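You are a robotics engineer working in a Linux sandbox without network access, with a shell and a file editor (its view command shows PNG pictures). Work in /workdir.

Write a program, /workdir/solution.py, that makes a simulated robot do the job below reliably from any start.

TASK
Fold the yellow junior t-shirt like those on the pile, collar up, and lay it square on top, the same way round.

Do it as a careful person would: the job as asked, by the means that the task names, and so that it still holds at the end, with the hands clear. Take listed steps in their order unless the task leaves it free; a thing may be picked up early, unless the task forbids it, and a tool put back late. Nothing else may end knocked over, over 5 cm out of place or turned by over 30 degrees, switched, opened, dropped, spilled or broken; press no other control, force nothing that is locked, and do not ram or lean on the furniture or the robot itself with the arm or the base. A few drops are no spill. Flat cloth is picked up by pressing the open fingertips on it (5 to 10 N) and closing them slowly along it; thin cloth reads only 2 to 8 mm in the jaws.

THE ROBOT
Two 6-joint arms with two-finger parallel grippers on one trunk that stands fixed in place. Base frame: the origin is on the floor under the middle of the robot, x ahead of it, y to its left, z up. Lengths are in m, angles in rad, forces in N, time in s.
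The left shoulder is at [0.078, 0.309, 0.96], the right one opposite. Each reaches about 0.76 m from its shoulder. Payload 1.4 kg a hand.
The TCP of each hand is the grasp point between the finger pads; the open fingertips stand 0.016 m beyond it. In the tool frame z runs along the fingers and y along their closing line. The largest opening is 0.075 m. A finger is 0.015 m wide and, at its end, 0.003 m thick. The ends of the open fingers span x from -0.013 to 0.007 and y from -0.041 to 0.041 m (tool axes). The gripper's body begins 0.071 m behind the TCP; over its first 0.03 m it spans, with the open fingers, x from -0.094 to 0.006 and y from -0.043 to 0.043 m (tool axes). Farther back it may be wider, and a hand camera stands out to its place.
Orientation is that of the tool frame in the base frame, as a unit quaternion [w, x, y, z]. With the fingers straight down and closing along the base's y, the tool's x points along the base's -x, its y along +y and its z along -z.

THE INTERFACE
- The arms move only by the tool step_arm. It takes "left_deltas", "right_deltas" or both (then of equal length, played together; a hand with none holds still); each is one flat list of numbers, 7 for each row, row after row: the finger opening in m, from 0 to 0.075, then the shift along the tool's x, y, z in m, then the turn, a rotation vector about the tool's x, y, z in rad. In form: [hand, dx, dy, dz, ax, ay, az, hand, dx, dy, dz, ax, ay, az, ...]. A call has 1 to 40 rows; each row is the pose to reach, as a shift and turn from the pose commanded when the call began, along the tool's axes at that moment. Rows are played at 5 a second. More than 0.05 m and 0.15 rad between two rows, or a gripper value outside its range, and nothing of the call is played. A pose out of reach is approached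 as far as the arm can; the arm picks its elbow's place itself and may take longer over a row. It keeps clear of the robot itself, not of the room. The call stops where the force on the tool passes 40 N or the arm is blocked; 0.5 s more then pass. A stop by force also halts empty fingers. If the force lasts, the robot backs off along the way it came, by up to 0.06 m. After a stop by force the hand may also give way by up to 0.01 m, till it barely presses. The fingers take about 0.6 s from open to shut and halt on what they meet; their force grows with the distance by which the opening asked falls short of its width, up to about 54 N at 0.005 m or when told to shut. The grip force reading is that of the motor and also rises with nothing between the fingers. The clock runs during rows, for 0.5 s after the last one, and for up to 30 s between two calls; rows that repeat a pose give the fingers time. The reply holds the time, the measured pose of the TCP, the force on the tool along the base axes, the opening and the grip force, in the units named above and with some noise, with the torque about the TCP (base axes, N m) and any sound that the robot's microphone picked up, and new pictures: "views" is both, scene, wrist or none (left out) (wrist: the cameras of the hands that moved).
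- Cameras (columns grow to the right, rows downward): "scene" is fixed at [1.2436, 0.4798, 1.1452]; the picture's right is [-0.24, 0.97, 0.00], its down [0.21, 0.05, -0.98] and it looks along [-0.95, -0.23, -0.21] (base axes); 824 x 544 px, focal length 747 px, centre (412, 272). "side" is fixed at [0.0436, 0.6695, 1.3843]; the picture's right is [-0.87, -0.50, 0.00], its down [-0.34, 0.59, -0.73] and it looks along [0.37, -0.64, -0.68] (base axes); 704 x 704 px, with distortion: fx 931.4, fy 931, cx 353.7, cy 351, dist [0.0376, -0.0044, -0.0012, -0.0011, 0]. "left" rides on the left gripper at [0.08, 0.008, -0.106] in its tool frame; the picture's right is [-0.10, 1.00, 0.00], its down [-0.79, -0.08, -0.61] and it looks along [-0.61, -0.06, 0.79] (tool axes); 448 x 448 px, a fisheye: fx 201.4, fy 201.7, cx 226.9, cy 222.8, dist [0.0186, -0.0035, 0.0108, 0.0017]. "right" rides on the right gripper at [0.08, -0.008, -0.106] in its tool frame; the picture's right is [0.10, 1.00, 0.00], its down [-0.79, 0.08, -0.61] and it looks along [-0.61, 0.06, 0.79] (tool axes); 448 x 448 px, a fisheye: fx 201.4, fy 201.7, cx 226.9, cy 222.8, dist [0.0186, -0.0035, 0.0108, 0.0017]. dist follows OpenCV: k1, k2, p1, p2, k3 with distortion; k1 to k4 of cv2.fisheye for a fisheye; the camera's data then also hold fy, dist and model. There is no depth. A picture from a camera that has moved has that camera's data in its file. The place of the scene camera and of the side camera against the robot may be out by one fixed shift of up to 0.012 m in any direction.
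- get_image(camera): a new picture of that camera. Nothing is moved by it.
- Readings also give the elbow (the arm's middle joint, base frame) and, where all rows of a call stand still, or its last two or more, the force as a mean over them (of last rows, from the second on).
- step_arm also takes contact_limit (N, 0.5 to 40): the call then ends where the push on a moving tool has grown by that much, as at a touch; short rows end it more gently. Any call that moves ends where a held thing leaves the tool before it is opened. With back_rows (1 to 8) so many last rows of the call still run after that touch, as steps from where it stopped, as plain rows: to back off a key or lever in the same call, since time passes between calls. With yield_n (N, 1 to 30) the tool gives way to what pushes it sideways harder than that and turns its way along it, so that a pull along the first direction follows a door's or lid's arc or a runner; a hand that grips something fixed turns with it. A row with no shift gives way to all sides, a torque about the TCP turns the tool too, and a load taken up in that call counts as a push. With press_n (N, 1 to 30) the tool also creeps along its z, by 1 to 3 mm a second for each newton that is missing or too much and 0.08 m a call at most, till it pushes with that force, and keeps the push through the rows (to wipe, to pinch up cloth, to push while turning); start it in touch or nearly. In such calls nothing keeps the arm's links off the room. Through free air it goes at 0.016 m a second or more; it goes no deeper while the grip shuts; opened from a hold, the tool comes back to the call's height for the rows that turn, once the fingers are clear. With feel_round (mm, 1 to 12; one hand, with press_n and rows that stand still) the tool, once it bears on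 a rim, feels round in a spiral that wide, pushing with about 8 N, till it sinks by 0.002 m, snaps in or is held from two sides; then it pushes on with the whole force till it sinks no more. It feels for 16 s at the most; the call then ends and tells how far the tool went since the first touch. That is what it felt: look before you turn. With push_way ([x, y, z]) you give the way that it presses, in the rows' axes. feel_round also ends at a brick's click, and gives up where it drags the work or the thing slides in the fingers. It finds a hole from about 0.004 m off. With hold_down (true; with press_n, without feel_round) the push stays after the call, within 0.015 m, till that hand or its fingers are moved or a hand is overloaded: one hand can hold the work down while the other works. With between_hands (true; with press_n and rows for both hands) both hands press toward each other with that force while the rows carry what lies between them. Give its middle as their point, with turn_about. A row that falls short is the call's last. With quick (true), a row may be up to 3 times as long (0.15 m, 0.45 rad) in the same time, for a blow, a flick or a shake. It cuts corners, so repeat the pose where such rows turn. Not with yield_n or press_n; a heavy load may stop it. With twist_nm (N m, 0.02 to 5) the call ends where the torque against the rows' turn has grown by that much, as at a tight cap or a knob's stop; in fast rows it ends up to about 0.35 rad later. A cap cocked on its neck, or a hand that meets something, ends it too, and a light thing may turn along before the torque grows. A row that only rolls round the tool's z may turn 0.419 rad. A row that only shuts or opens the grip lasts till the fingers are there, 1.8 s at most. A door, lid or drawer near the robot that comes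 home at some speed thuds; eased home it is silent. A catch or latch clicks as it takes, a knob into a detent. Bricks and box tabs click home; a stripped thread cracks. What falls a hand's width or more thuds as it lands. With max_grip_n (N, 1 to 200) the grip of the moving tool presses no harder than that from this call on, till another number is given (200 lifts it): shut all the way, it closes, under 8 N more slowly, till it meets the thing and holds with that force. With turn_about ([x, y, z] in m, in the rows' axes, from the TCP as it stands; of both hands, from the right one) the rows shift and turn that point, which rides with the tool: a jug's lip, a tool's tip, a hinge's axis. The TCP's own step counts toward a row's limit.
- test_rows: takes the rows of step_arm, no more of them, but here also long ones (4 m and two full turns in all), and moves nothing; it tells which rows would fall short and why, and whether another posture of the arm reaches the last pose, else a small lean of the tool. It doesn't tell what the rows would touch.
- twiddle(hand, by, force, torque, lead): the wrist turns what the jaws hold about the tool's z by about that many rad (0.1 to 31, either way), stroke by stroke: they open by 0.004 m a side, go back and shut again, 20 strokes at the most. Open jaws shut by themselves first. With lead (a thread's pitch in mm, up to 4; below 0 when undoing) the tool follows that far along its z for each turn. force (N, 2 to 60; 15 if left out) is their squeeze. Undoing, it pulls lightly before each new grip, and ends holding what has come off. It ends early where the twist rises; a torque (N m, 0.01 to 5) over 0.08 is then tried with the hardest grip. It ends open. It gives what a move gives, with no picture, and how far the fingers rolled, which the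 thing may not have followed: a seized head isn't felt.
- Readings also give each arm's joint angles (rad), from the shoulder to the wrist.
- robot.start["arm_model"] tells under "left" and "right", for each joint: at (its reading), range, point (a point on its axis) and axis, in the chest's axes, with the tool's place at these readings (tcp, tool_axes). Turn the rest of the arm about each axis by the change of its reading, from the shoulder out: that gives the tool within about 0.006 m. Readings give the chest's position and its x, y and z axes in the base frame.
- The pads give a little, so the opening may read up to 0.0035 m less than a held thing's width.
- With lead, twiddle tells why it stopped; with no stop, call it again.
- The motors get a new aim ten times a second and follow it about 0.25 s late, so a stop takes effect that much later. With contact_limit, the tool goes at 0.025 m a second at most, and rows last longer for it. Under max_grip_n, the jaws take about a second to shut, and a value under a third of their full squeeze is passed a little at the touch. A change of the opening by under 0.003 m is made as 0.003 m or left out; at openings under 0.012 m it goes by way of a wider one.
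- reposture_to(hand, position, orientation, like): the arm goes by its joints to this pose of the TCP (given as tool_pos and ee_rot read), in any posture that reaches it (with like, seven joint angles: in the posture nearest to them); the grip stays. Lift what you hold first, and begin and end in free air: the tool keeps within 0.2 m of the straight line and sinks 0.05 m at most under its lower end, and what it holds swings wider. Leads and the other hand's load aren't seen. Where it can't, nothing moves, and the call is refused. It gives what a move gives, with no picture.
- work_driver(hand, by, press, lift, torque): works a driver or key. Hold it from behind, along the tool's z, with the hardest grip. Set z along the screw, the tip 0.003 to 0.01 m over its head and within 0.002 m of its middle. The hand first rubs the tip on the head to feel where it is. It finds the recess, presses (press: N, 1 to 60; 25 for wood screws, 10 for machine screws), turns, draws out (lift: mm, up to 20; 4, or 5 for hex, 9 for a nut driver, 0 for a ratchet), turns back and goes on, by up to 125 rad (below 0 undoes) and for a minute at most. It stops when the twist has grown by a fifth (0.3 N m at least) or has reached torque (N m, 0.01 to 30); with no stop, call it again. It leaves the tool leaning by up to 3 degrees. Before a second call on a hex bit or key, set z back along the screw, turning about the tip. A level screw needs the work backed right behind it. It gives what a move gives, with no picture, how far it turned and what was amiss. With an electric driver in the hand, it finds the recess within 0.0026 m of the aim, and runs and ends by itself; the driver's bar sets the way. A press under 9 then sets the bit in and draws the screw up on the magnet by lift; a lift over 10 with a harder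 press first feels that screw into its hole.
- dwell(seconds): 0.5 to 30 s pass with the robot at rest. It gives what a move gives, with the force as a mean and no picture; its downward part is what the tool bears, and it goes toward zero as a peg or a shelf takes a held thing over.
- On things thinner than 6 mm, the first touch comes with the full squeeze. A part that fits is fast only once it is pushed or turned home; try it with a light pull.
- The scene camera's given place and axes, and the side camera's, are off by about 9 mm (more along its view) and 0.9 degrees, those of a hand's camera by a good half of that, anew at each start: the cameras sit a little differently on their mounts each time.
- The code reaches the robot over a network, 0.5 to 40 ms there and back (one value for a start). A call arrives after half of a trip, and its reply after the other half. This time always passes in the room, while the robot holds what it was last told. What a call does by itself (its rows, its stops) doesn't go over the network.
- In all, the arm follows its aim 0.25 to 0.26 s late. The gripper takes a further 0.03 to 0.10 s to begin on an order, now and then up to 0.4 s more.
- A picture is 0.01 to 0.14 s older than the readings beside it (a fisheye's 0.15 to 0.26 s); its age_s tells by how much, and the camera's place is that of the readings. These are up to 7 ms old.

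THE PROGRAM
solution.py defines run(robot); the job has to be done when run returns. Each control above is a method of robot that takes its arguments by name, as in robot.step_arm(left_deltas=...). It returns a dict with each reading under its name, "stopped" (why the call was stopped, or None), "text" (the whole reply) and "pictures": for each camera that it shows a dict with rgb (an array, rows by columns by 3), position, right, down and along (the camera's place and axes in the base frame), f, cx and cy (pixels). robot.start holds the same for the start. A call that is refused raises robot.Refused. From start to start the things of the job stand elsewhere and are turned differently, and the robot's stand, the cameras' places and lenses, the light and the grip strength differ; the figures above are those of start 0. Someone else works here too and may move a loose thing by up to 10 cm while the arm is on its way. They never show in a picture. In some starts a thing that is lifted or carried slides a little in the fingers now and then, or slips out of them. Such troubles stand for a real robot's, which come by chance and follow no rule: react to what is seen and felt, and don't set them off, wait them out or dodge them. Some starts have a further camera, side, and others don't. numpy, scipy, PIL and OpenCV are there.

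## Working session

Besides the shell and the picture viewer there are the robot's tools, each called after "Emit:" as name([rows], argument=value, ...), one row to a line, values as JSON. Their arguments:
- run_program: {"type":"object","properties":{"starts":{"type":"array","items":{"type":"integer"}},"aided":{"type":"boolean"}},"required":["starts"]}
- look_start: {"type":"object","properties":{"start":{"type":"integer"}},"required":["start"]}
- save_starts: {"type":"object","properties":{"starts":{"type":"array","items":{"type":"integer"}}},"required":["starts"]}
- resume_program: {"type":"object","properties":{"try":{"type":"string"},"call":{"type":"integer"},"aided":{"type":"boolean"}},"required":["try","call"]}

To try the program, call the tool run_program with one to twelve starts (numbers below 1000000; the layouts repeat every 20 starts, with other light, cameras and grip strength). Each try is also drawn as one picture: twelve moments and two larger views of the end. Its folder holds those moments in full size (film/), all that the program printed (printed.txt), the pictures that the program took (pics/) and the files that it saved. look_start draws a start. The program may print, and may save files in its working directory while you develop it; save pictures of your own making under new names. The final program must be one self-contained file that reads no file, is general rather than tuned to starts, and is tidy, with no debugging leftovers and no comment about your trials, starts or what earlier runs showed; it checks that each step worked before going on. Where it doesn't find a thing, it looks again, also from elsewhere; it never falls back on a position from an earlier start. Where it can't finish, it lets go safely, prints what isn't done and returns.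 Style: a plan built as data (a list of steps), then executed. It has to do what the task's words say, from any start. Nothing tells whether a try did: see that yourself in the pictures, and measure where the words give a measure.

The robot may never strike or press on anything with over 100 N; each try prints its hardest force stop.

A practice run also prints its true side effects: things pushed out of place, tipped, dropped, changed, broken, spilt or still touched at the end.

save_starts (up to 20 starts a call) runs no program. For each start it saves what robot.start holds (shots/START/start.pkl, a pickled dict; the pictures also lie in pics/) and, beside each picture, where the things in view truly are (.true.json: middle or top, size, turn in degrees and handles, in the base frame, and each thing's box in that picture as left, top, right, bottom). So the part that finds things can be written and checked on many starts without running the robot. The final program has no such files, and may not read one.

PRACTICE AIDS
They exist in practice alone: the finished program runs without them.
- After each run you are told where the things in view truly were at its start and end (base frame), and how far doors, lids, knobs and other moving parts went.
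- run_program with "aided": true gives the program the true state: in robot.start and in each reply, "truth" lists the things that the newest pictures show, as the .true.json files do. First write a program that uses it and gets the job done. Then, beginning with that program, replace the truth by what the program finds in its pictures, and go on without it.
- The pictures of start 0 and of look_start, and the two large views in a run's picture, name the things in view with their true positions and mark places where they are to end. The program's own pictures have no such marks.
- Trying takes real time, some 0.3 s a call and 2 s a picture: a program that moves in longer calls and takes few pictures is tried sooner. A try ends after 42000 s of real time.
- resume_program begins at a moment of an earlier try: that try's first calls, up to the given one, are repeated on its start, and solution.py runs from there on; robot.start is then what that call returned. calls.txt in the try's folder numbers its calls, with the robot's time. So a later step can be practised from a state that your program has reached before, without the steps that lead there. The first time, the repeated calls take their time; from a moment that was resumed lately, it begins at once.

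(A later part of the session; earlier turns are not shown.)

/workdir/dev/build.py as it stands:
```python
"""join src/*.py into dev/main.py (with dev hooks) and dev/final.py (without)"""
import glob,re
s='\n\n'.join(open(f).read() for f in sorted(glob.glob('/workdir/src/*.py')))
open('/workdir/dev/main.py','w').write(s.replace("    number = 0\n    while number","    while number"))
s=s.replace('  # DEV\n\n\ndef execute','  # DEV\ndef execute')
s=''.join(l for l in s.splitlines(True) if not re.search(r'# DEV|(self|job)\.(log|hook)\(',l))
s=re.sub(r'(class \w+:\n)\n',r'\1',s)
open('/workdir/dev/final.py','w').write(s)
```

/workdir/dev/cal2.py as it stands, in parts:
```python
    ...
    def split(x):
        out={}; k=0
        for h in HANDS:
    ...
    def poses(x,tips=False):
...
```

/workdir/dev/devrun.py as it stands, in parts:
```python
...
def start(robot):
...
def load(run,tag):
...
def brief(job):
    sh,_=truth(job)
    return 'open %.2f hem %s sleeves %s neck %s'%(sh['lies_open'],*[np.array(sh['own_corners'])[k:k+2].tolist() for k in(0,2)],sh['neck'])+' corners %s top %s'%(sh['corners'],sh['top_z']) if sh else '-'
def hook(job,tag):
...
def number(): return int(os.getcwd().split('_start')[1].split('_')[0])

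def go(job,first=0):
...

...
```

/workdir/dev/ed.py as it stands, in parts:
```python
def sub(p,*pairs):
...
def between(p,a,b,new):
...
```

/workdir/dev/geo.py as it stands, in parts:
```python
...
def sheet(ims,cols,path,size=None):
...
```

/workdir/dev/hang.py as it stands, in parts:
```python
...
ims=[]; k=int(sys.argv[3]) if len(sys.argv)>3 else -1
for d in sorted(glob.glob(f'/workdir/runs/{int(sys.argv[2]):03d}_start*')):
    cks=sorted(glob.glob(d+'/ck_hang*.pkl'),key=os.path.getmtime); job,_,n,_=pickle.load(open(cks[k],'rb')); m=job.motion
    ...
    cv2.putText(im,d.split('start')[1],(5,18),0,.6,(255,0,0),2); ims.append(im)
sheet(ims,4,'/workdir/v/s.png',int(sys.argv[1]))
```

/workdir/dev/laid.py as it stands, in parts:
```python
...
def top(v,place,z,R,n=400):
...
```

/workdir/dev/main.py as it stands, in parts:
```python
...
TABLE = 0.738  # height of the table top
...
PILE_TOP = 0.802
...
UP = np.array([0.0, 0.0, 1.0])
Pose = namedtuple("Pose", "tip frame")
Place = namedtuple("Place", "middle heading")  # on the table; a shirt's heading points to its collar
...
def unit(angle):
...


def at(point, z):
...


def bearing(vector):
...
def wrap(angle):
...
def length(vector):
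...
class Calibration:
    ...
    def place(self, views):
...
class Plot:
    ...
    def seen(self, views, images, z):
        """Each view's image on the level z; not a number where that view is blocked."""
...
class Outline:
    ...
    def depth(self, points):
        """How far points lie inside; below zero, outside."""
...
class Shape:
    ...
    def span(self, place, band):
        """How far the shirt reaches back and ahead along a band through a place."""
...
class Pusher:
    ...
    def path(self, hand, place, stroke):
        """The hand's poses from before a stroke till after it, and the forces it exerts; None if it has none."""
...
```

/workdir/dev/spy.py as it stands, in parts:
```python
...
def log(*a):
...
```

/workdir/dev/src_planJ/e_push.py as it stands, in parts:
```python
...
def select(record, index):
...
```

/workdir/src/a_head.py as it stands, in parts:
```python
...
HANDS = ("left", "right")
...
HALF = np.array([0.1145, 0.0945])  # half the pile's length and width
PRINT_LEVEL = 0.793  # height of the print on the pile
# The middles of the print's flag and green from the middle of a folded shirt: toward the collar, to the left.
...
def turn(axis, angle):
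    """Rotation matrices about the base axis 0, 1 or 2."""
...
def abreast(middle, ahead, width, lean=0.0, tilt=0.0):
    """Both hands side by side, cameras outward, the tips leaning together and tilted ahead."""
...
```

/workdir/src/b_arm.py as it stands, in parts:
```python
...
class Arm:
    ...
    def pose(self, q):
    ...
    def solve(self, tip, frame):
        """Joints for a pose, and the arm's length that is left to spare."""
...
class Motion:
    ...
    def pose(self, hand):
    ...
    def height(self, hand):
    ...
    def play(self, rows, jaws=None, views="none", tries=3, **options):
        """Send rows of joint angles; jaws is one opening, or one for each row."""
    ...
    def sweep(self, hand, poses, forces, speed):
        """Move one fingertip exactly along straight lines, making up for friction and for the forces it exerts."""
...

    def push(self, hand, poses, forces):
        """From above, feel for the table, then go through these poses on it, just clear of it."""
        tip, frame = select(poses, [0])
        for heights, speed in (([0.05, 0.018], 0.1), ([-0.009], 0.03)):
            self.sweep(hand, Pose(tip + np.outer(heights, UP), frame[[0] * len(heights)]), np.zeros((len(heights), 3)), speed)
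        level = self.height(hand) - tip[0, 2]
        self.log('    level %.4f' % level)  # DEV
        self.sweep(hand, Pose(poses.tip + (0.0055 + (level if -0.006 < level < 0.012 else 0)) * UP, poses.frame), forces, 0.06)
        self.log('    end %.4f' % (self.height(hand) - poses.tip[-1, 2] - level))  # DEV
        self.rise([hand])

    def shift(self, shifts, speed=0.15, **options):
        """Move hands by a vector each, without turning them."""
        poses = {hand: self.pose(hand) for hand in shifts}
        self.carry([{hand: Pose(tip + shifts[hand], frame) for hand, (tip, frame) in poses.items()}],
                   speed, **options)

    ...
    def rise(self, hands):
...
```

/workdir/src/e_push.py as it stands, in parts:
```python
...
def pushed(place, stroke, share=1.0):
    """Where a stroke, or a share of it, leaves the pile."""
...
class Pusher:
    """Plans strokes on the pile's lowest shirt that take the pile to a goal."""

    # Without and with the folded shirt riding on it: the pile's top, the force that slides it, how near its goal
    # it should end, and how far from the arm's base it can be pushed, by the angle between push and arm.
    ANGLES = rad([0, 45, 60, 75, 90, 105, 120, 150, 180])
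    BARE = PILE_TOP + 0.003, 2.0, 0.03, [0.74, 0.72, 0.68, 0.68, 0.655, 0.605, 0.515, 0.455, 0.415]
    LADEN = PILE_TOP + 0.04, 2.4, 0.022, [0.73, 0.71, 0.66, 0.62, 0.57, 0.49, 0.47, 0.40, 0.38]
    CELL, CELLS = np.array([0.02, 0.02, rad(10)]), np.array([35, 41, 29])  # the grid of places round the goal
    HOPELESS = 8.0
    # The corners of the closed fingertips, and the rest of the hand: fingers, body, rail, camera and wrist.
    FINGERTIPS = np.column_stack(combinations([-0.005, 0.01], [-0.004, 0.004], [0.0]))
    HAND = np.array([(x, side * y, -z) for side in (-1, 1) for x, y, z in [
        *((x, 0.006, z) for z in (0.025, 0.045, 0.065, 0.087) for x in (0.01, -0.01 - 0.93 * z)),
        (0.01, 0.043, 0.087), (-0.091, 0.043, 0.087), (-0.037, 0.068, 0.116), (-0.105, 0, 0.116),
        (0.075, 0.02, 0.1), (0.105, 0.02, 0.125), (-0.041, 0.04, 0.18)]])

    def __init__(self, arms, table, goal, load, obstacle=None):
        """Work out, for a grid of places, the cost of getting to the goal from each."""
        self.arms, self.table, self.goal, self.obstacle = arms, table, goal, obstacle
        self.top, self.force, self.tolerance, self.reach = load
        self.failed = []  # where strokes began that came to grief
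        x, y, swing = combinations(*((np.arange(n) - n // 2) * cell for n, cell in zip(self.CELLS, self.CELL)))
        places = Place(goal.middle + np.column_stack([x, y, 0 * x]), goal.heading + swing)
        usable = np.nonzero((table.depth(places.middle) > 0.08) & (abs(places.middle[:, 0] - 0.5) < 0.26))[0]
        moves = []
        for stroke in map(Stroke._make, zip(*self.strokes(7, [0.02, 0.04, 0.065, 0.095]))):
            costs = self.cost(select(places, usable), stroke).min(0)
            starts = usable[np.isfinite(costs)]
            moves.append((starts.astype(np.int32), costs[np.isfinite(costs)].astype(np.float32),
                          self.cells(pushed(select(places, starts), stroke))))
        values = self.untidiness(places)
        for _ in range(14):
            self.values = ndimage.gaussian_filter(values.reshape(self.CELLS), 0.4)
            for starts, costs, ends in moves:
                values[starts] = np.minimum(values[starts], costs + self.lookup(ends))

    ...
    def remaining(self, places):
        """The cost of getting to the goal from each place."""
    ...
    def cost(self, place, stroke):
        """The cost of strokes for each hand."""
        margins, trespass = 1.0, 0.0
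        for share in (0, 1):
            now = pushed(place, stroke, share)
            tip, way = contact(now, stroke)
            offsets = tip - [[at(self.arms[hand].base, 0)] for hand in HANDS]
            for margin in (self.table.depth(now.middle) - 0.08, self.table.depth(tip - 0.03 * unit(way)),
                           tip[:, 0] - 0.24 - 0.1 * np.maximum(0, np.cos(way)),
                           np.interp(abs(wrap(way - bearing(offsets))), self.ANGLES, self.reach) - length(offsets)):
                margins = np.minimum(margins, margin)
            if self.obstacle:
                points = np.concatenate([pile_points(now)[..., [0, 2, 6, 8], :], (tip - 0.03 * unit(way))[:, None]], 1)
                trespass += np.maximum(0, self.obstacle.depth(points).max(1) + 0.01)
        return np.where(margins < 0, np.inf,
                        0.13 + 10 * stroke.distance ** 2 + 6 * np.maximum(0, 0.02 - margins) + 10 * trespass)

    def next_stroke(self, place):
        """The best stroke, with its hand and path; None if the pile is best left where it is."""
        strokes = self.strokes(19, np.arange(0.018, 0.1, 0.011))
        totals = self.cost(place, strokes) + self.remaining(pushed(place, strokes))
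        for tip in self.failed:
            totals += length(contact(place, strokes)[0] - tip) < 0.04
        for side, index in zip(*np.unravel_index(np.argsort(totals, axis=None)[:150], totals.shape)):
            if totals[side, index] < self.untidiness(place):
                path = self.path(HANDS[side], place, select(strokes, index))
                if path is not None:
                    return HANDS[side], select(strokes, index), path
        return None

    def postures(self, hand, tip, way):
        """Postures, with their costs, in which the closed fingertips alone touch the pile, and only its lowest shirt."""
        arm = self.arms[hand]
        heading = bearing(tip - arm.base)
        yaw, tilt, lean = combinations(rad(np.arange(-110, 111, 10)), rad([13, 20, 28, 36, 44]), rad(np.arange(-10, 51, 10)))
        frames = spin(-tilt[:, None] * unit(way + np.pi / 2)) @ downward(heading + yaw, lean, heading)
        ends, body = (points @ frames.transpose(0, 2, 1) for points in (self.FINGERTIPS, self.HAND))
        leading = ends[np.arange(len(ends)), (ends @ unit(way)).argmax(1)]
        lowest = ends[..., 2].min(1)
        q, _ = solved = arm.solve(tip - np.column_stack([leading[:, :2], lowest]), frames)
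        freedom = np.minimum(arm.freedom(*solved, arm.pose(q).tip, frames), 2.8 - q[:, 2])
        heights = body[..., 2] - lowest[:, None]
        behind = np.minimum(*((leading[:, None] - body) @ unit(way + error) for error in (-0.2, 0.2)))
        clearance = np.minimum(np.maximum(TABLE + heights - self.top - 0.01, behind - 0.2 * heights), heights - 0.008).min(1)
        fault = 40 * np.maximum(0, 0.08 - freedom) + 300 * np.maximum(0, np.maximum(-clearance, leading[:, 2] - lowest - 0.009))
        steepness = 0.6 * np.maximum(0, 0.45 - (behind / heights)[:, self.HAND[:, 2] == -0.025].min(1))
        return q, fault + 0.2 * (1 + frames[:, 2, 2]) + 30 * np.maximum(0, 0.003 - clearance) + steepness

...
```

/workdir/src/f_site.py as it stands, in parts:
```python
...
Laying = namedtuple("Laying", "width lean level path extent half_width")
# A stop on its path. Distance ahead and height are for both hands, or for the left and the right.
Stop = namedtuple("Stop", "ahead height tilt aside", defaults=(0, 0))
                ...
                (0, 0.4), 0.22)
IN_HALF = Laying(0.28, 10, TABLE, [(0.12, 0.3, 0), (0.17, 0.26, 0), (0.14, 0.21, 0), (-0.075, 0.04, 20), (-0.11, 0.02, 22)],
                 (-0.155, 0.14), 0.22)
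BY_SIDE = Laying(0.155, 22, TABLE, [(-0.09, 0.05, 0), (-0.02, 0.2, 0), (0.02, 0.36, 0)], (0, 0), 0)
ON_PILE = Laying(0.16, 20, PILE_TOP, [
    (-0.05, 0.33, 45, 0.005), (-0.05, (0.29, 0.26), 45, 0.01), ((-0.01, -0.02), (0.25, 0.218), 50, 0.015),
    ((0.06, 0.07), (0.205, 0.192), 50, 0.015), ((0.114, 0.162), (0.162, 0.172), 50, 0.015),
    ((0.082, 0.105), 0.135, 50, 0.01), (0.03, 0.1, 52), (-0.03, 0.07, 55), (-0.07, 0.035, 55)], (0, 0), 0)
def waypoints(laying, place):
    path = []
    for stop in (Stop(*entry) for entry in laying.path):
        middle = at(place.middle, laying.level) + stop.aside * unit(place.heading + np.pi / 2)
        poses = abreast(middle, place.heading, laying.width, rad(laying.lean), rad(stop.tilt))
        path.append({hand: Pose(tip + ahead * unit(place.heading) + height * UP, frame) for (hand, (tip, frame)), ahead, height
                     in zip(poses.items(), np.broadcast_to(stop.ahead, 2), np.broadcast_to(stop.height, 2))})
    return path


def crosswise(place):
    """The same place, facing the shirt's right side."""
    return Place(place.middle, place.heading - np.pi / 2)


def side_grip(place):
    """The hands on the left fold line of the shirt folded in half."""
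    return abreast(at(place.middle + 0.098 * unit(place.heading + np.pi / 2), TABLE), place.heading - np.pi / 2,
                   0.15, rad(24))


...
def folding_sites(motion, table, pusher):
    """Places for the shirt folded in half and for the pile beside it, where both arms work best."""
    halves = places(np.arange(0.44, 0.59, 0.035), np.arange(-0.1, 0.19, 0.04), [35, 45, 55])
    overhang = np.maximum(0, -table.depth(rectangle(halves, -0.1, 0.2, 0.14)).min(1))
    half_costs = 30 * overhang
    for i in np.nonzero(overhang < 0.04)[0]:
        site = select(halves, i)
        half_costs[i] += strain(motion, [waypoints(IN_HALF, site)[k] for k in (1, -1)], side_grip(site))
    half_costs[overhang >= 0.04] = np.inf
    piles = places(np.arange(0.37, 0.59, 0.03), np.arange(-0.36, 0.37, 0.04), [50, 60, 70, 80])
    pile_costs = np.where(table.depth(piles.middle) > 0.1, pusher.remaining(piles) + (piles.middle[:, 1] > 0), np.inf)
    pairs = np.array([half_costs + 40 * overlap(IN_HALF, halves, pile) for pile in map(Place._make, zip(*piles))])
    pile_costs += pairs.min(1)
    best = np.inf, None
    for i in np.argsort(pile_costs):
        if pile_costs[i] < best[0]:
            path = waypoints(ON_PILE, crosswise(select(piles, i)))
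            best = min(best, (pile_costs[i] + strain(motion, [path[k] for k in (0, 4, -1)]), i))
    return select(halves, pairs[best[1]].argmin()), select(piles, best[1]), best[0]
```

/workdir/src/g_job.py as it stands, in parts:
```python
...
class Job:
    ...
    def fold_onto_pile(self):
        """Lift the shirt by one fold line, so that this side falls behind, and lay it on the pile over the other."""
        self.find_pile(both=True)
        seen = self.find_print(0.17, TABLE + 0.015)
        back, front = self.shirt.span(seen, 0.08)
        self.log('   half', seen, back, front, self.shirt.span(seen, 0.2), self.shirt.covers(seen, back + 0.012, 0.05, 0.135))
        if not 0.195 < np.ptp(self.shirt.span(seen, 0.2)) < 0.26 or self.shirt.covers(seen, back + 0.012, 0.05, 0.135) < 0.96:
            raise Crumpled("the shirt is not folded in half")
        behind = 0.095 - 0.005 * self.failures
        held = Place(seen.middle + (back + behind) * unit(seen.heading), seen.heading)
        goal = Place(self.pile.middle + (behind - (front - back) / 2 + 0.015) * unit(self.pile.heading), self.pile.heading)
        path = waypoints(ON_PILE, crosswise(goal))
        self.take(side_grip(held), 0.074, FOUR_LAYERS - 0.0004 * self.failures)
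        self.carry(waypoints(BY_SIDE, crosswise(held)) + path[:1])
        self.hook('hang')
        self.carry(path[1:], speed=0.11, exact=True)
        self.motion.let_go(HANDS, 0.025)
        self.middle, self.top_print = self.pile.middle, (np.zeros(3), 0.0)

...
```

```bash
cd /workdir/dev; python3 - <<'E'
from ed import *
between('b_arm.py','    def push(self','    def shift(','''    def sink(self, hand):
        """Lower a hand in small steps till it stands on the table; gives the height read there."""
        for _ in range(7):
            before, (tip, frame) = self.height(hand), self.pose(hand)
            self.play({hand: [self.arms[hand].solve(tip - 0.006 * UP, frame)[0]]})
            self.log('    sink %.4f' % (before - self.height(hand)))  # DEV
            if before - self.height(hand) < 0.003 and before < TABLE + 0.02:
                break
        return self.height(hand)

    def push(self, hand, poses, forces):
        """From above, feel for the table, then go through these poses on it, just clear of it."""
        tip, frame = select(poses, [0, 0])
        self.sweep(hand, Pose(tip + np.outer([0.05, 0.013], UP), frame), np.zeros((2, 3)), 0.08)
        level = self.sink(hand) - tip[0, 2]
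        self.log('    level %.4f' % level)  # DEV
        self.sweep(hand, Pose(poses.tip + (0.0055 + (level if -0.008 < level < 0.016 else 0)) * UP, poses.frame), forces, 0.06)
        self.log('    end %.4f' % (self.height(hand) - poses.tip[-1, 2] - level))  # DEV
        self.rise([hand])

''')
between('e_push.py','    # Without and with','    CELL, CELLS','''    # Without and with the folded shirt riding on it: the pile's top, the force that slides it, how near its goal it
    # should end, and how near to the arm's base and how far from it it can be pushed, by the angle between push and arm.
    ANGLES = rad([0, 30, 60, 90, 120, 150, 180])
    BARE = PILE_TOP + 0.003, 2.0, 0.03, [0.3, 0.25, 0.21, 0, 0, 0, 0], [0.74, 0.73, 0.69, 0.635, 0.52, 0.45, 0.41]
    LADEN = PILE_TOP + 0.04, 2.4, 0.022, [0.38, 0.3, 0.24, 0, 0, 0, 0], [0.74, 0.72, 0.67, 0.555, 0.45, 0.39, 0.35]
''')
sub('e_push.py','self.top, self.force, self.tolerance, self.reach = load','self.top, self.force, self.tolerance, *self.reach = load',
'''        self.failed = []  # where strokes began that came to grief
''','''        self.failed = []  # where strokes began that came to grief
        self.visited = []  # where the pile has been
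''',
'''            for margin in (self.table.depth(now.middle) - 0.08, self.table.depth(tip - 0.03 * unit(way)),
                           tip[:, 0] - 0.24 - 0.1 * np.maximum(0, np.cos(way)),
                           np.interp(abs(wrap(way - bearing(offsets))), self.ANGLES, self.reach) - length(offsets)):
''','''            near, far = (np.interp(abs(wrap(way - bearing(offsets))), self.ANGLES, limits) for limits in self.reach)
            for margin in (self.table.depth(now.middle) - 0.08, self.table.depth(tip - 0.03 * unit(way)),
                           tip[:, 0] - 0.245 - 0.11 * np.maximum(0, np.cos(way)), length(offsets) - near, far - length(offsets)):
''',
'''        totals = self.cost(place, strokes) + self.remaining(pushed(place, strokes))
''','''        ends = pushed(place, strokes)
        totals = self.cost(place, strokes) + self.remaining(ends)
        for away, askew in (misplacement(ends, earlier) for earlier in self.visited):
            totals += 0.25 * np.exp(-(away / 0.035) ** 2 - (askew / 0.3) ** 2)
        self.visited.append(place)
''',
"heights - 0.008).min(1)","\n                               heights - 0.008 + 0.1 * self.HAND[:, 2]).min(1)")
sub('e_push.py',"behind - 0.2 * heights), \n","behind - 0.2 * heights),\n")
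E
python3 build.py; python3 - <<'E'
import re,glob,numpy as np
for d in sorted(glob.glob('/workdir/runs/07[15]_start*')+glob.glob('/workdir/runs/080_start*')):
    L=open(d+'/log.txt').read().split('\n')
    for i,l in enumerate(L):
        if l.startswith('   half'):
            v=[float(x) for x in re.findall(r'-?\d+\.\d*(?:e-?\d+)?',l.replace('float64',''))]; mid=np.array(v[:2]); h=v[3]; back,front=v[4:6]
            t=[x for x in L[:i] if x.startswith('  truth')][-1]; w=[float(x) for x in re.findall(r'-?\d+\.\d+',t)]
            R=np.array([[np.cos(h),-np.sin(h)],[np.sin(h),np.cos(h)]]); H=(np.array(w[1:7]).reshape(2,3)[:,:2]-mid)@R; H=H[np.argsort(-H[:,1])]
            took=[x for x in L[i:] if 'took' in x][:1]
            print(d[14:],'back %.0f front %.0f'%(back*1e3,front*1e3),'hemL',(H[0]*1e3).round(),'hemR',(H[1]*1e3).round(),'lower %.0f %.0f'%tuple((H[:,0]-back)*1e3),took); break
E
```

```text
071_start101 back -129 front 112 hemL [ 16. 168.] hemR [  49. -125.] lower 145 178 ['   took [0.0046, 0.0046]']
071_start102 back -120 front 113 hemL [ 44. 157.] hemR [  76. -144.] lower 164 195 ['   took [0.0065, 0.0065]']
071_start105 back -115 front 111 hemL [ 79. 161.] hemR [  80. -145.] lower 194 195 ['   took [0.0065, 0.0062]']
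071_start108 back -117 front 111 hemL [ 76. 146.] hemR [  71. -153.] lower 193 188 ['   took [0.0062, 0.0066]']
071_start109 back -123 front 108 hemL [ 47. 152.] hemR [  61. -155.] lower 170 184 ['   took [0.0072, 0.006]']
071_start111 back -117 front 114 hemL [ 71. 162.] hemR [  76. -143.] lower 189 194 ['   took [0.0062, 0.0062]']
071_start112 back -118 front 108 hemL [ 23. 150.] hemR [  79. -145.] lower 141 197 ['   took [0.0053, 0.006]']
071_start113 back -123 front 108 hemL [ 62. 148.] hemR [  80. -155.] lower 185 203 ['   took [0.0064, 0.0056]']
071_start115 back -120 front 112 hemL [ 71. 154.] hemR [  70. -150.] lower 190 189 ['   took [0.0056, 0.0056]']
071_start117 back -121 front 113 hemL [ 75. 166.] hemR [  79. -151.] lower 196 200 ['   took [0.006, 0.0061]']
075_start121 back -126 front 110 hemL [ 32. 160.] hemR [  55. -136.] lower 158 181 ['   took [0.006, 0.0062]']
075_start122 back -116 front 108 hemL [ 40. 149.] hemR [  71. -162.] lower 156 187 ['   took [0.0068, 0.0068]']
075_start123 back -120 front 110 hemL [ 81. 153.] hemR [  55. -149.] lower 202 175 ['   took [0.0057, 0.0059]']
075_start127 back -123 front 115 hemL [ 39. 140.] hemR [  53. -139.] lower 162 177 ['   took [0.006, 0.006]']
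075_start130 back -122 front 110 hemL [ 55. 134.] hemR [  67. -170.] lower 176 189 ['   took [0.0061, 0.0058]']
075_start131 back -131 front 111 hemL [ 29. 166.] hemR [  49. -136.] lower 160 180 ['   took [0.0055, 0.006]']
075_start134 back -125 front 109 hemL [ 41. 154.] hemR [  62. -147.] lower 166 187 ['   took [0.0059, 0.0059]']
075_start136 back -124 front 115 hemL [ 64. 164.] hemR [  58. -142.] lower 188 182 ['   took [0.0065, 0.0066]']
075_start138 back -131 front 109 hemL [ 32. 158.] hemR [  59. -149.] lower 163 191 ['   took [0.0065, 0.0071]']
075_start139 back -123 front 112 hemL [ 23. 149.] hemR [  74. -130.] lower 145 197 ['   took [0.0068, 0.0065]']
080_start141 back -128 front 110 hemL [  6. 159.] hemR [  46. -132.] lower 135 174 ['   took [0.0037, 0.0058]']
080_start142 back -130 front 112 hemL [ 48. 160.] hemR [  41. -155.] lower 178 171 ['   took [0.0065, 0.0062]']
080_start143 back -115 front 111 hemL [ 88. 157.] hemR [  63. -156.] lower 203 178 ['   took [0.0072, 0.0062]']
080_start145 back -138 front 111 hemL [ 31. 155.] hemR [  24. -148.] lower 169 162 ['   took [0.0062, 0.006]']
080_start147 back -124 front 112 hemL [ 41. 156.] hemR [  32. -152.] lower 164 155 ['   took [0.0064, 0.0058]']
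080_start148 back -119 front 112 hemL [ 65. 164.] hemR [  61. -153.] lower 184 180 ['   took [0.0065, 0.0065]']
080_start149 back -135 front 107 hemL [ 25. 145.] hemR [  37. -148.] lower 160 172 ['   took [0.0036, 0.0064]']
080_start151 back -118 front 118 hemL [ 51. 133.] hemR [  56. -148.] lower 169 174 ['   took [0.0061, 0.0061]']
080_start152 back -126 front 107 hemL [  9. 136.] hemR [  43. -163.] lower 134 169 ['   took [0.0045, 0.0065]']
080_start154 back -117 front 112 hemL [ 86. 127.] hemR [  68. -171.] lower 202 185 ['   took [0.0068, 0.0057]']
```

```bash
cd /workdir/dev; python3 - <<'E'
import re,glob,numpy as np
for d in sorted(glob.glob('/workdir/runs/07[5]_start*')+glob.glob('/workdir/runs/080_start*')):
    L=open(d+'/log.txt').read().split('\n'); out=[d[14:]]
    def parse(i):
        v=[float(x) for x in re.findall(r'-?\d+\.\d*(?:e-?\d+)?',L[i].replace('float64',''))]; mid=np.array(v[:2]); h=v[3]
        t=[x for x in L[:i] if x.startswith('  truth')][-1]; w=[float(x) for x in re.findall(r'-?\d+\.\d+',t)]
        R=np.array([[np.cos(h),-np.sin(h)],[np.sin(h),np.cos(h)]]); H=(np.array(w[1:7]).reshape(2,3)[:,:2]-mid)@R; H=H[np.argsort(-H[:,1])]
        C=(np.array(w[16:28]).reshape(4,3)[:,:2]-mid)@R; C=C[np.argsort(C[:,0])[:2]]; C=C[np.argsort(-C[:,1])]
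        return (H*1e3).round().astype(int),(C*1e3).round().astype(int),((np.array(w[13:15])-mid)@R*1e3).round().astype(int)
    j=[i for i,l in enumerate(L) if l.startswith('   half')][0]; i=[i for i,l in enumerate(L[:j]) if l.startswith('   flat')][-1]
    H,_,N=parse(i); H2,C,N2=parse(j)
    print(d[14:],'flat hem',H[0],H[1],'neck',N,'| half fold',C[0],C[1],'hem',H2[:,0],'neck',N2,'| total',H2[:,0]-2*C[:,0],[x for x in L[i:] if 'took' in x][0],re.findall(r'width \S+ tension \S+',' '.join(L[i:j]))[-1:])
E
```

```text
075_start121 flat hem [-271  135] [-288 -147] neck [86  1] | half fold [-118  166] [-132 -155] hem [32 55] neck [100  -7] | total [268 319]    took [0.0029, 0.0023] ['width 0.289 tension 0.011']
075_start122 flat hem [-286  111] [-307 -150] neck [99  5] | half fold [-118  152] [-118 -164] hem [40 71] neck [99 -1] | total [276 307]    took [0.0028, 0.0028] ['width 0.292 tension 0.011']
075_start123 flat hem [-279  167] [-252 -138] neck [101   9] | half fold [-110  162] [-122 -159] hem [81 55] neck [103  -1] | total [301 299]    took [0.0022, 0.0026] ['width 0.296 tension 0.015']
075_start127 flat hem [-271  151] [-258 -147] neck [111  -3] | half fold [-108  161] [-118 -157] hem [39 53] neck [115  -1] | total [255 289]    took [0.0022, 0.0022] ['width 0.311 tension 0.018']
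075_start130 flat hem [-261  130] [-302 -167] neck [93 -5] | half fold [-107  153] [-121 -167] hem [55 67] neck [102  -5] | total [269 309]    took [0.0037, 0.0034] ['width 0.301 tension 0.013']
075_start131 flat hem [-289  144] [-296 -155] neck [100   1] | half fold [-115  161] [-133 -158] hem [29 49] neck [103 -11] | total [259 315]    took [0.0021, 0.0026] ['width 0.312 tension 0.020']
075_start134 flat hem [-300  138] [-292 -144] neck [ 59 -24] | half fold [-117  155] [-121 -165] hem [41 62] neck [ 98 -11] | total [275 304]    took [0.0028, 0.0024] ['width 0.294 tension 0.012']
075_start136 flat hem [-306  150] [-293 -150] neck [102  -2] | half fold [-111  168] [-130 -155] hem [64 58] neck [100 -13] | total [286 318]    took [0.0028, 0.0025] ['width 0.314 tension 0.022']
075_start138 flat hem [-269  158] [-283 -132] neck [97 -8] | half fold [-117  163] [-126 -164] hem [32 59] neck [103  -9] | total [266 311]    took [0.0035, 0.0032] ['width 0.294 tension 0.011']
075_start139 flat hem [-283  139] [-311 -150] neck [100 -12] | half fold [-118  155] [-125 -160] hem [23 74] neck [ 97 -10] | total [259 324]    took [0.0029, 0.0029] ['width 0.295 tension 0.015']
080_start141 flat hem [-294  139] [-294 -143] neck [68 -9] | half fold [-122  163] [-132 -156] hem [ 6 46] neck [95 -3] | total [250 310]    took [0.0032, 0.0026] ['width 0.292 tension 0.012']
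080_start142 flat hem [-303  139] [-291 -151] neck [105   2] | half fold [-120  156] [-131 -165] hem [48 41] neck [98 -8] | total [288 303]    took [0.0024, 0.0027] ['width 0.298 tension 0.013']
080_start143 flat hem [-289  158] [-281 -152] neck [96  3] | half fold [-105  156] [-110 -165] hem [88 63] neck [101   5] | total [298 283]    took [0.0025, 0.0023] ['width 0.295 tension 0.014']
080_start145 flat hem [-295  159] [-303 -139] neck [96  4] | half fold [-122  159] [-134 -164] hem [31 24] neck [107   0] | total [275 292]    took [0.0027, 0.0021] ['width 0.308 tension 0.017']
080_start147 flat hem [-284  145] [-283 -154] neck [105   0] | half fold [-106  157] [-113 -169] hem [41 32] neck [106  -5] | total [253 258]    took [0.0023, 0.002] ['width 0.308 tension 0.018']
080_start148 flat hem [-287  153] [-273 -153] neck [95  4] | half fold [-114  159] [-125 -161] hem [65 61] neck [101  -7] | total [293 311]    took [0.0034, 0.0031] ['width 0.298 tension 0.014']
080_start149 flat hem [-266  129] [-287 -168] neck [105 -17] | half fold [-126  156] [-132 -165] hem [25 37] neck [ 99 -29] | total [277 301]    took [0.002, 0.002] ['width 0.294 tension 0.015']
080_start151 flat hem [-298  139] [-299 -151] neck [101  -2] | half fold [-101  158] [-133 -153] hem [51 56] neck [103 -17] | total [253 322]    took [0.0022, 0.0036] ['width 0.315 tension 0.021']
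080_start152 flat hem [-292  118] [-289 -162] neck [45 -7] | half fold [-121  144] [-119 -173] hem [ 9 43] neck [ 99 -10] | total [251 281]    took [0.003, 0.0025] ['width 0.289 tension 0.015']
080_start154 flat hem [-311  147] [-300 -148] neck [95 -2] | half fold [-108  146] [-105 -178] hem [86 68] neck [110 -17] | total [302 278]    took [0.0023, 0.0027] ['width 0.304 tension 0.017']
```

```bash
cd /workdir/dev; cat > flat.py <<'E'
#!/usr/bin/env python3
"""flat.py size RUN: top view of the spread shirt before the half fold"""
from devrun import *
from geo import sheet
from laid import top
ims=[]
for d in sorted(glob.glob(f'/workdir/runs/{int(sys.argv[2]):03d}_start*')):
    f=sorted(glob.glob(d+'/ck_print*.pkl'),key=os.path.getmtime)[int(sys.argv[3]) if len(sys.argv)>3 else 0]; job,_,n,T=pickle.load(open(f,'rb'))
    sh=[t for t in T if t['name'].startswith('yellow')][0]; place=Place(job.middle,job.heading)
    v=min(job.calibration.views[-4:],key=lambda v:length(at(v.position-job.middle+.1*unit(job.heading),0))); im,px=top(v,place,.745,.28)
    for p in sh['own_corners']: cv2.circle(im,px(p),3,(255,0,0),-1)
    cv2.putText(im,d.split('start')[1],(5,18),0,.6,(255,255,255),2); ims.append(im)
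sheet(ims,4,'/workdir/v/s.png',int(sys.argv[1]))
E
rm -f ../v/s.png; python3 flat.py 380 80; cp ../v/s.png ../v/s1.png; python3 hang.py 380 80 -2
```

```text
(no output)
```

View /workdir/v/s1.png

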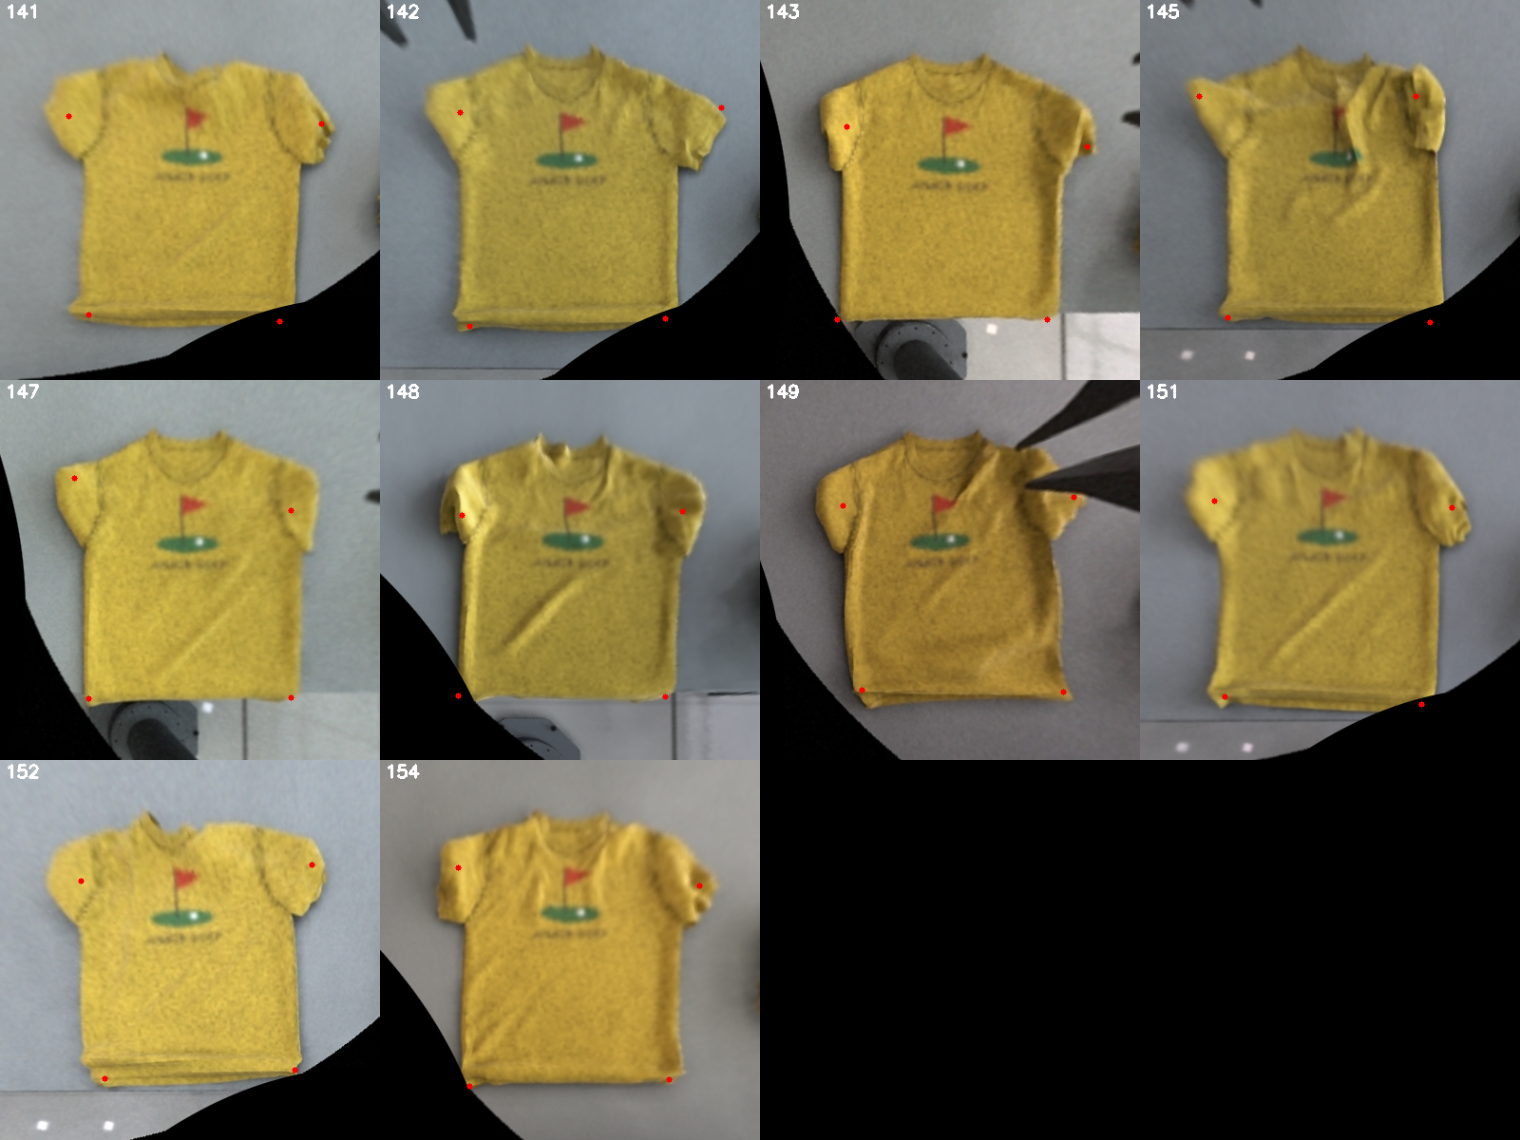

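View /workdir/v/s.png

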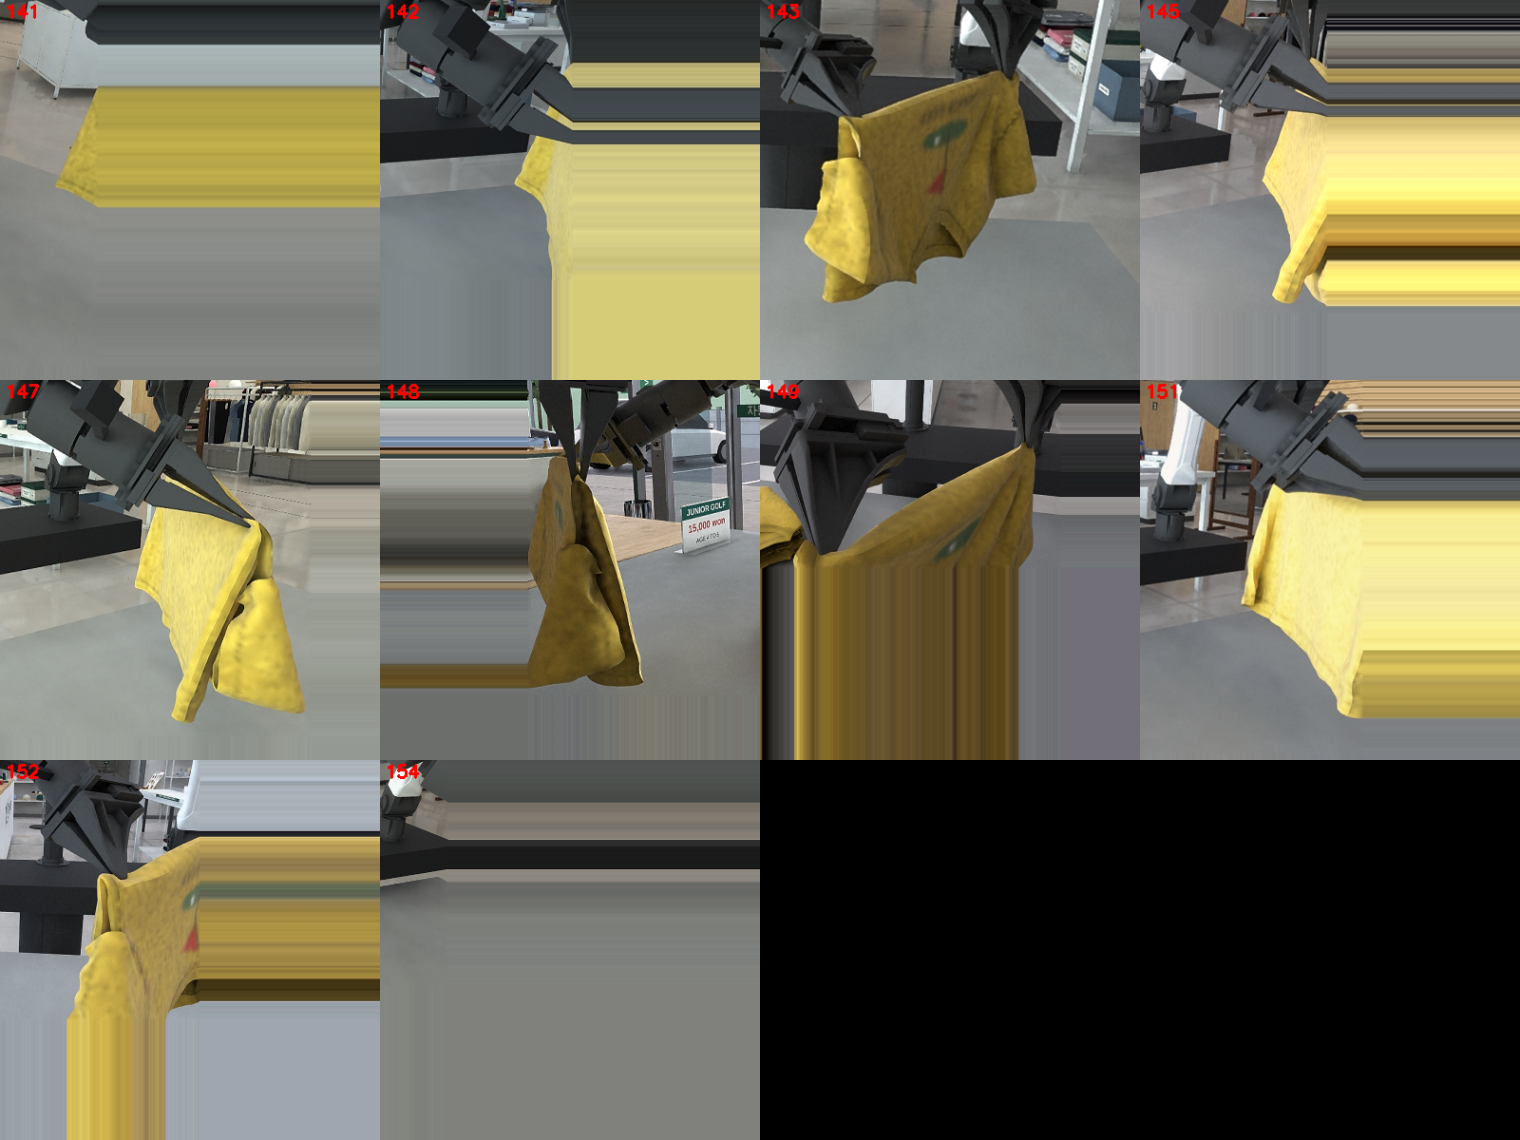

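```bash
cd /workdir/dev; python3 - <<'E'
from ed import *
sub('f_site.py','# A stop on its path. Distance ahead and height are for both hands, or for the left and the right.',
"# A stop on its path. Distance ahead, height and the fingers' forward tilt are for both hands, or for the left and the right.",
'''[(0.12, 0.3, 0), (0.17, 0.26, 0), (0.14, 0.21, 0), (-0.075, 0.04, 20), (-0.11, 0.02, 22)],
                 (-0.155, 0.14), 0.22)''','''[(0.12, 0.3), (0.175, 0.26), (0.145, 0.205), (0.1, 0.168), (0, 0.135, 10),
                                   (-0.085, 0.045, 20), (-0.11, 0.02, 22)], (-0.155, 0.14), 0.22)''',
'BY_SIDE = Laying(0.155, 22,','BY_SIDE = Laying(0.148, 23,','ON_PILE = Laying(0.16, 20,','ON_PILE = Laying(0.157, 22,',
'                   0.15, rad(24))','                   0.14, rad(25))')
between('f_site.py','    path = []\n    for stop','def crosswise','''    path = []
    for stop in (Stop(*entry) for entry in laying.path):
        path.append({})
        for hand, ahead, height, tilt in zip(HANDS, *(np.broadcast_to(value, 2) for value in stop[:3])):
            middle = at(place.middle, laying.level) + turn(2, place.heading) @ [ahead, stop.aside, height]
            path[-1][hand] = abreast(middle, place.heading, laying.width, rad(laying.lean), rad(tilt))[hand]
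    return path


''')
between('g_job.py','        behind = 0.095','        path = waypoints(ON_PILE','''        edge = self.shirt.span(Place(seen.middle + FOLD_LINE * unit(seen.heading + np.pi / 2), seen.heading), 0.02)[0]
        grip = edge + 0.091 - 0.005 * self.failures
        self.log('   edge %.3f' % edge)
        held = Place(seen.middle + grip * unit(seen.heading), seen.heading)
        goal = Place(self.pile.middle + (grip - (front + back) / 2 + 0.014) * unit(self.pile.heading), self.pile.heading)
''')
sub('f_site.py','0.098 * unit','FOLD_LINE * unit')
sub('a_head.py',"PRINT_LEVEL =","FOLD_LINE = 0.098  # from the shirt's middle to where its side is folded under\nPRINT_LEVEL =")
E
python3 build.py; timeout 500 python3 t_plan.py 1 3 9 11 13 14 18 19; cd ..; cat > solution.py <<'E'
import sys; sys.path.insert(0,'/workdir/dev')
from devrun import *
def run(robot):
    if number() in (161,163,167,169,172,174):
        p=main.ON_PILE.path
        for k,t in enumerate((15,15,15,15,25,40)): p[k]=(*p[k][:2],(p[k][2],t),*p[k][3:])
    job,_=start(robot); go(job)
E
```

```text
1 pile (0.47 -0.47 7) S1 (0.34 0.16 -14) S2 (0.28 0.12 0) A (0.47 0.06 55) B (0.43 -0.28 50) cost 1.07 4+1s
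    out r1:0.05 r1:0.07 r1:0.06 left 0.012 4 | back r3:0.08 r3:0.10 left 0.006 0
3 pile (0.51 -0.53 -12) S1 (0.37 0.04 0) S2 (0.28 0.08 0) A (0.51 0.02 45) B (0.43 -0.32 59) cost 1.12 2+1s
    out r1:0.04 r1:0.10 r1:0.10 r1:0.06 r1:0.10 r3:0.03 l2:0.10 r2:0.06 left 0.002 0 | back r3:0.10 r3:0.10 r3:0.04 left 0.009 1
9 pile (0.39 -0.27 13) S1 (0.34 0.16 -14) S2 (0.28 0.12 0) A (0.51 0.02 55) B (0.40 -0.28 50) cost 1.19 4+2s
    out r3:0.06 r1:0.04 left 0.016 0 | back r3:0.04 r1:0.06 left 0.002 0
11 pile (0.54 -0.44 31) S1 (0.34 0.12 -14) S2 (0.28 0.08 0) A (0.51 -0.02 55) B (0.43 -0.36 80) cost 0.87 3+2s
    out r0:0.10 r0:0.10 r0:0.10 r0:0.10 r0:0.05 l2:0.08 l2:0.10 l2:0.06 l2:0.10 left 0.004 1 | back r0:0.03 l3:0.07 r3:0.07 left 0.004 1
13 pile (0.50 -0.15 -14) S1 (0.37 0.20 0) S2 (0.28 0.28 -14) A (0.51 0.06 45) B (0.43 -0.28 59) cost 1.21 3+1s
    out r1:0.07 l3:0.05 l2:0.10 l2:0.10 left 0.005 1 | back r0:0.10 r1:0.07 left 0.011 1
14 pile (0.29 -0.42 13) S1 (0.34 0.16 -14) S2 (0.28 0.12 0) A (0.47 0.06 55) B (0.40 -0.28 80) cost 1.16 3+2s
    out r3:0.07 r1:0.10 r1:0.10 r1:0.10 r1:0.06 r3:0.10 l3:0.03 l2:0.05 r0:0.03 left 0.013 1 | back r2:0.10 r2:0.10 left 0.004 2
18 pile (0.64 -0.13 71) S1 (0.34 0.24 0) S2 (0.28 0.24 0) A (0.44 0.18 35) B (0.58 -0.20 80) cost 1.11 3+2s
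    out l2:0.04 r0:0.10 r0:0.05 l2:0.08 l2:0.10 left 0.006 1 | back r3:0.03 r0:0.07 left 0.008 2
19 pile (0.45 -0.47 -28) S1 (0.34 0.16 -14) S2 (0.28 0.12 0) A (0.47 0.06 55) B (0.43 -0.28 50) cost 1.11 3+2s
    out r1:0.10 r1:0.10 left 0.012 2 | back r3:0.10 r3:0.10 left 0.000 0
```

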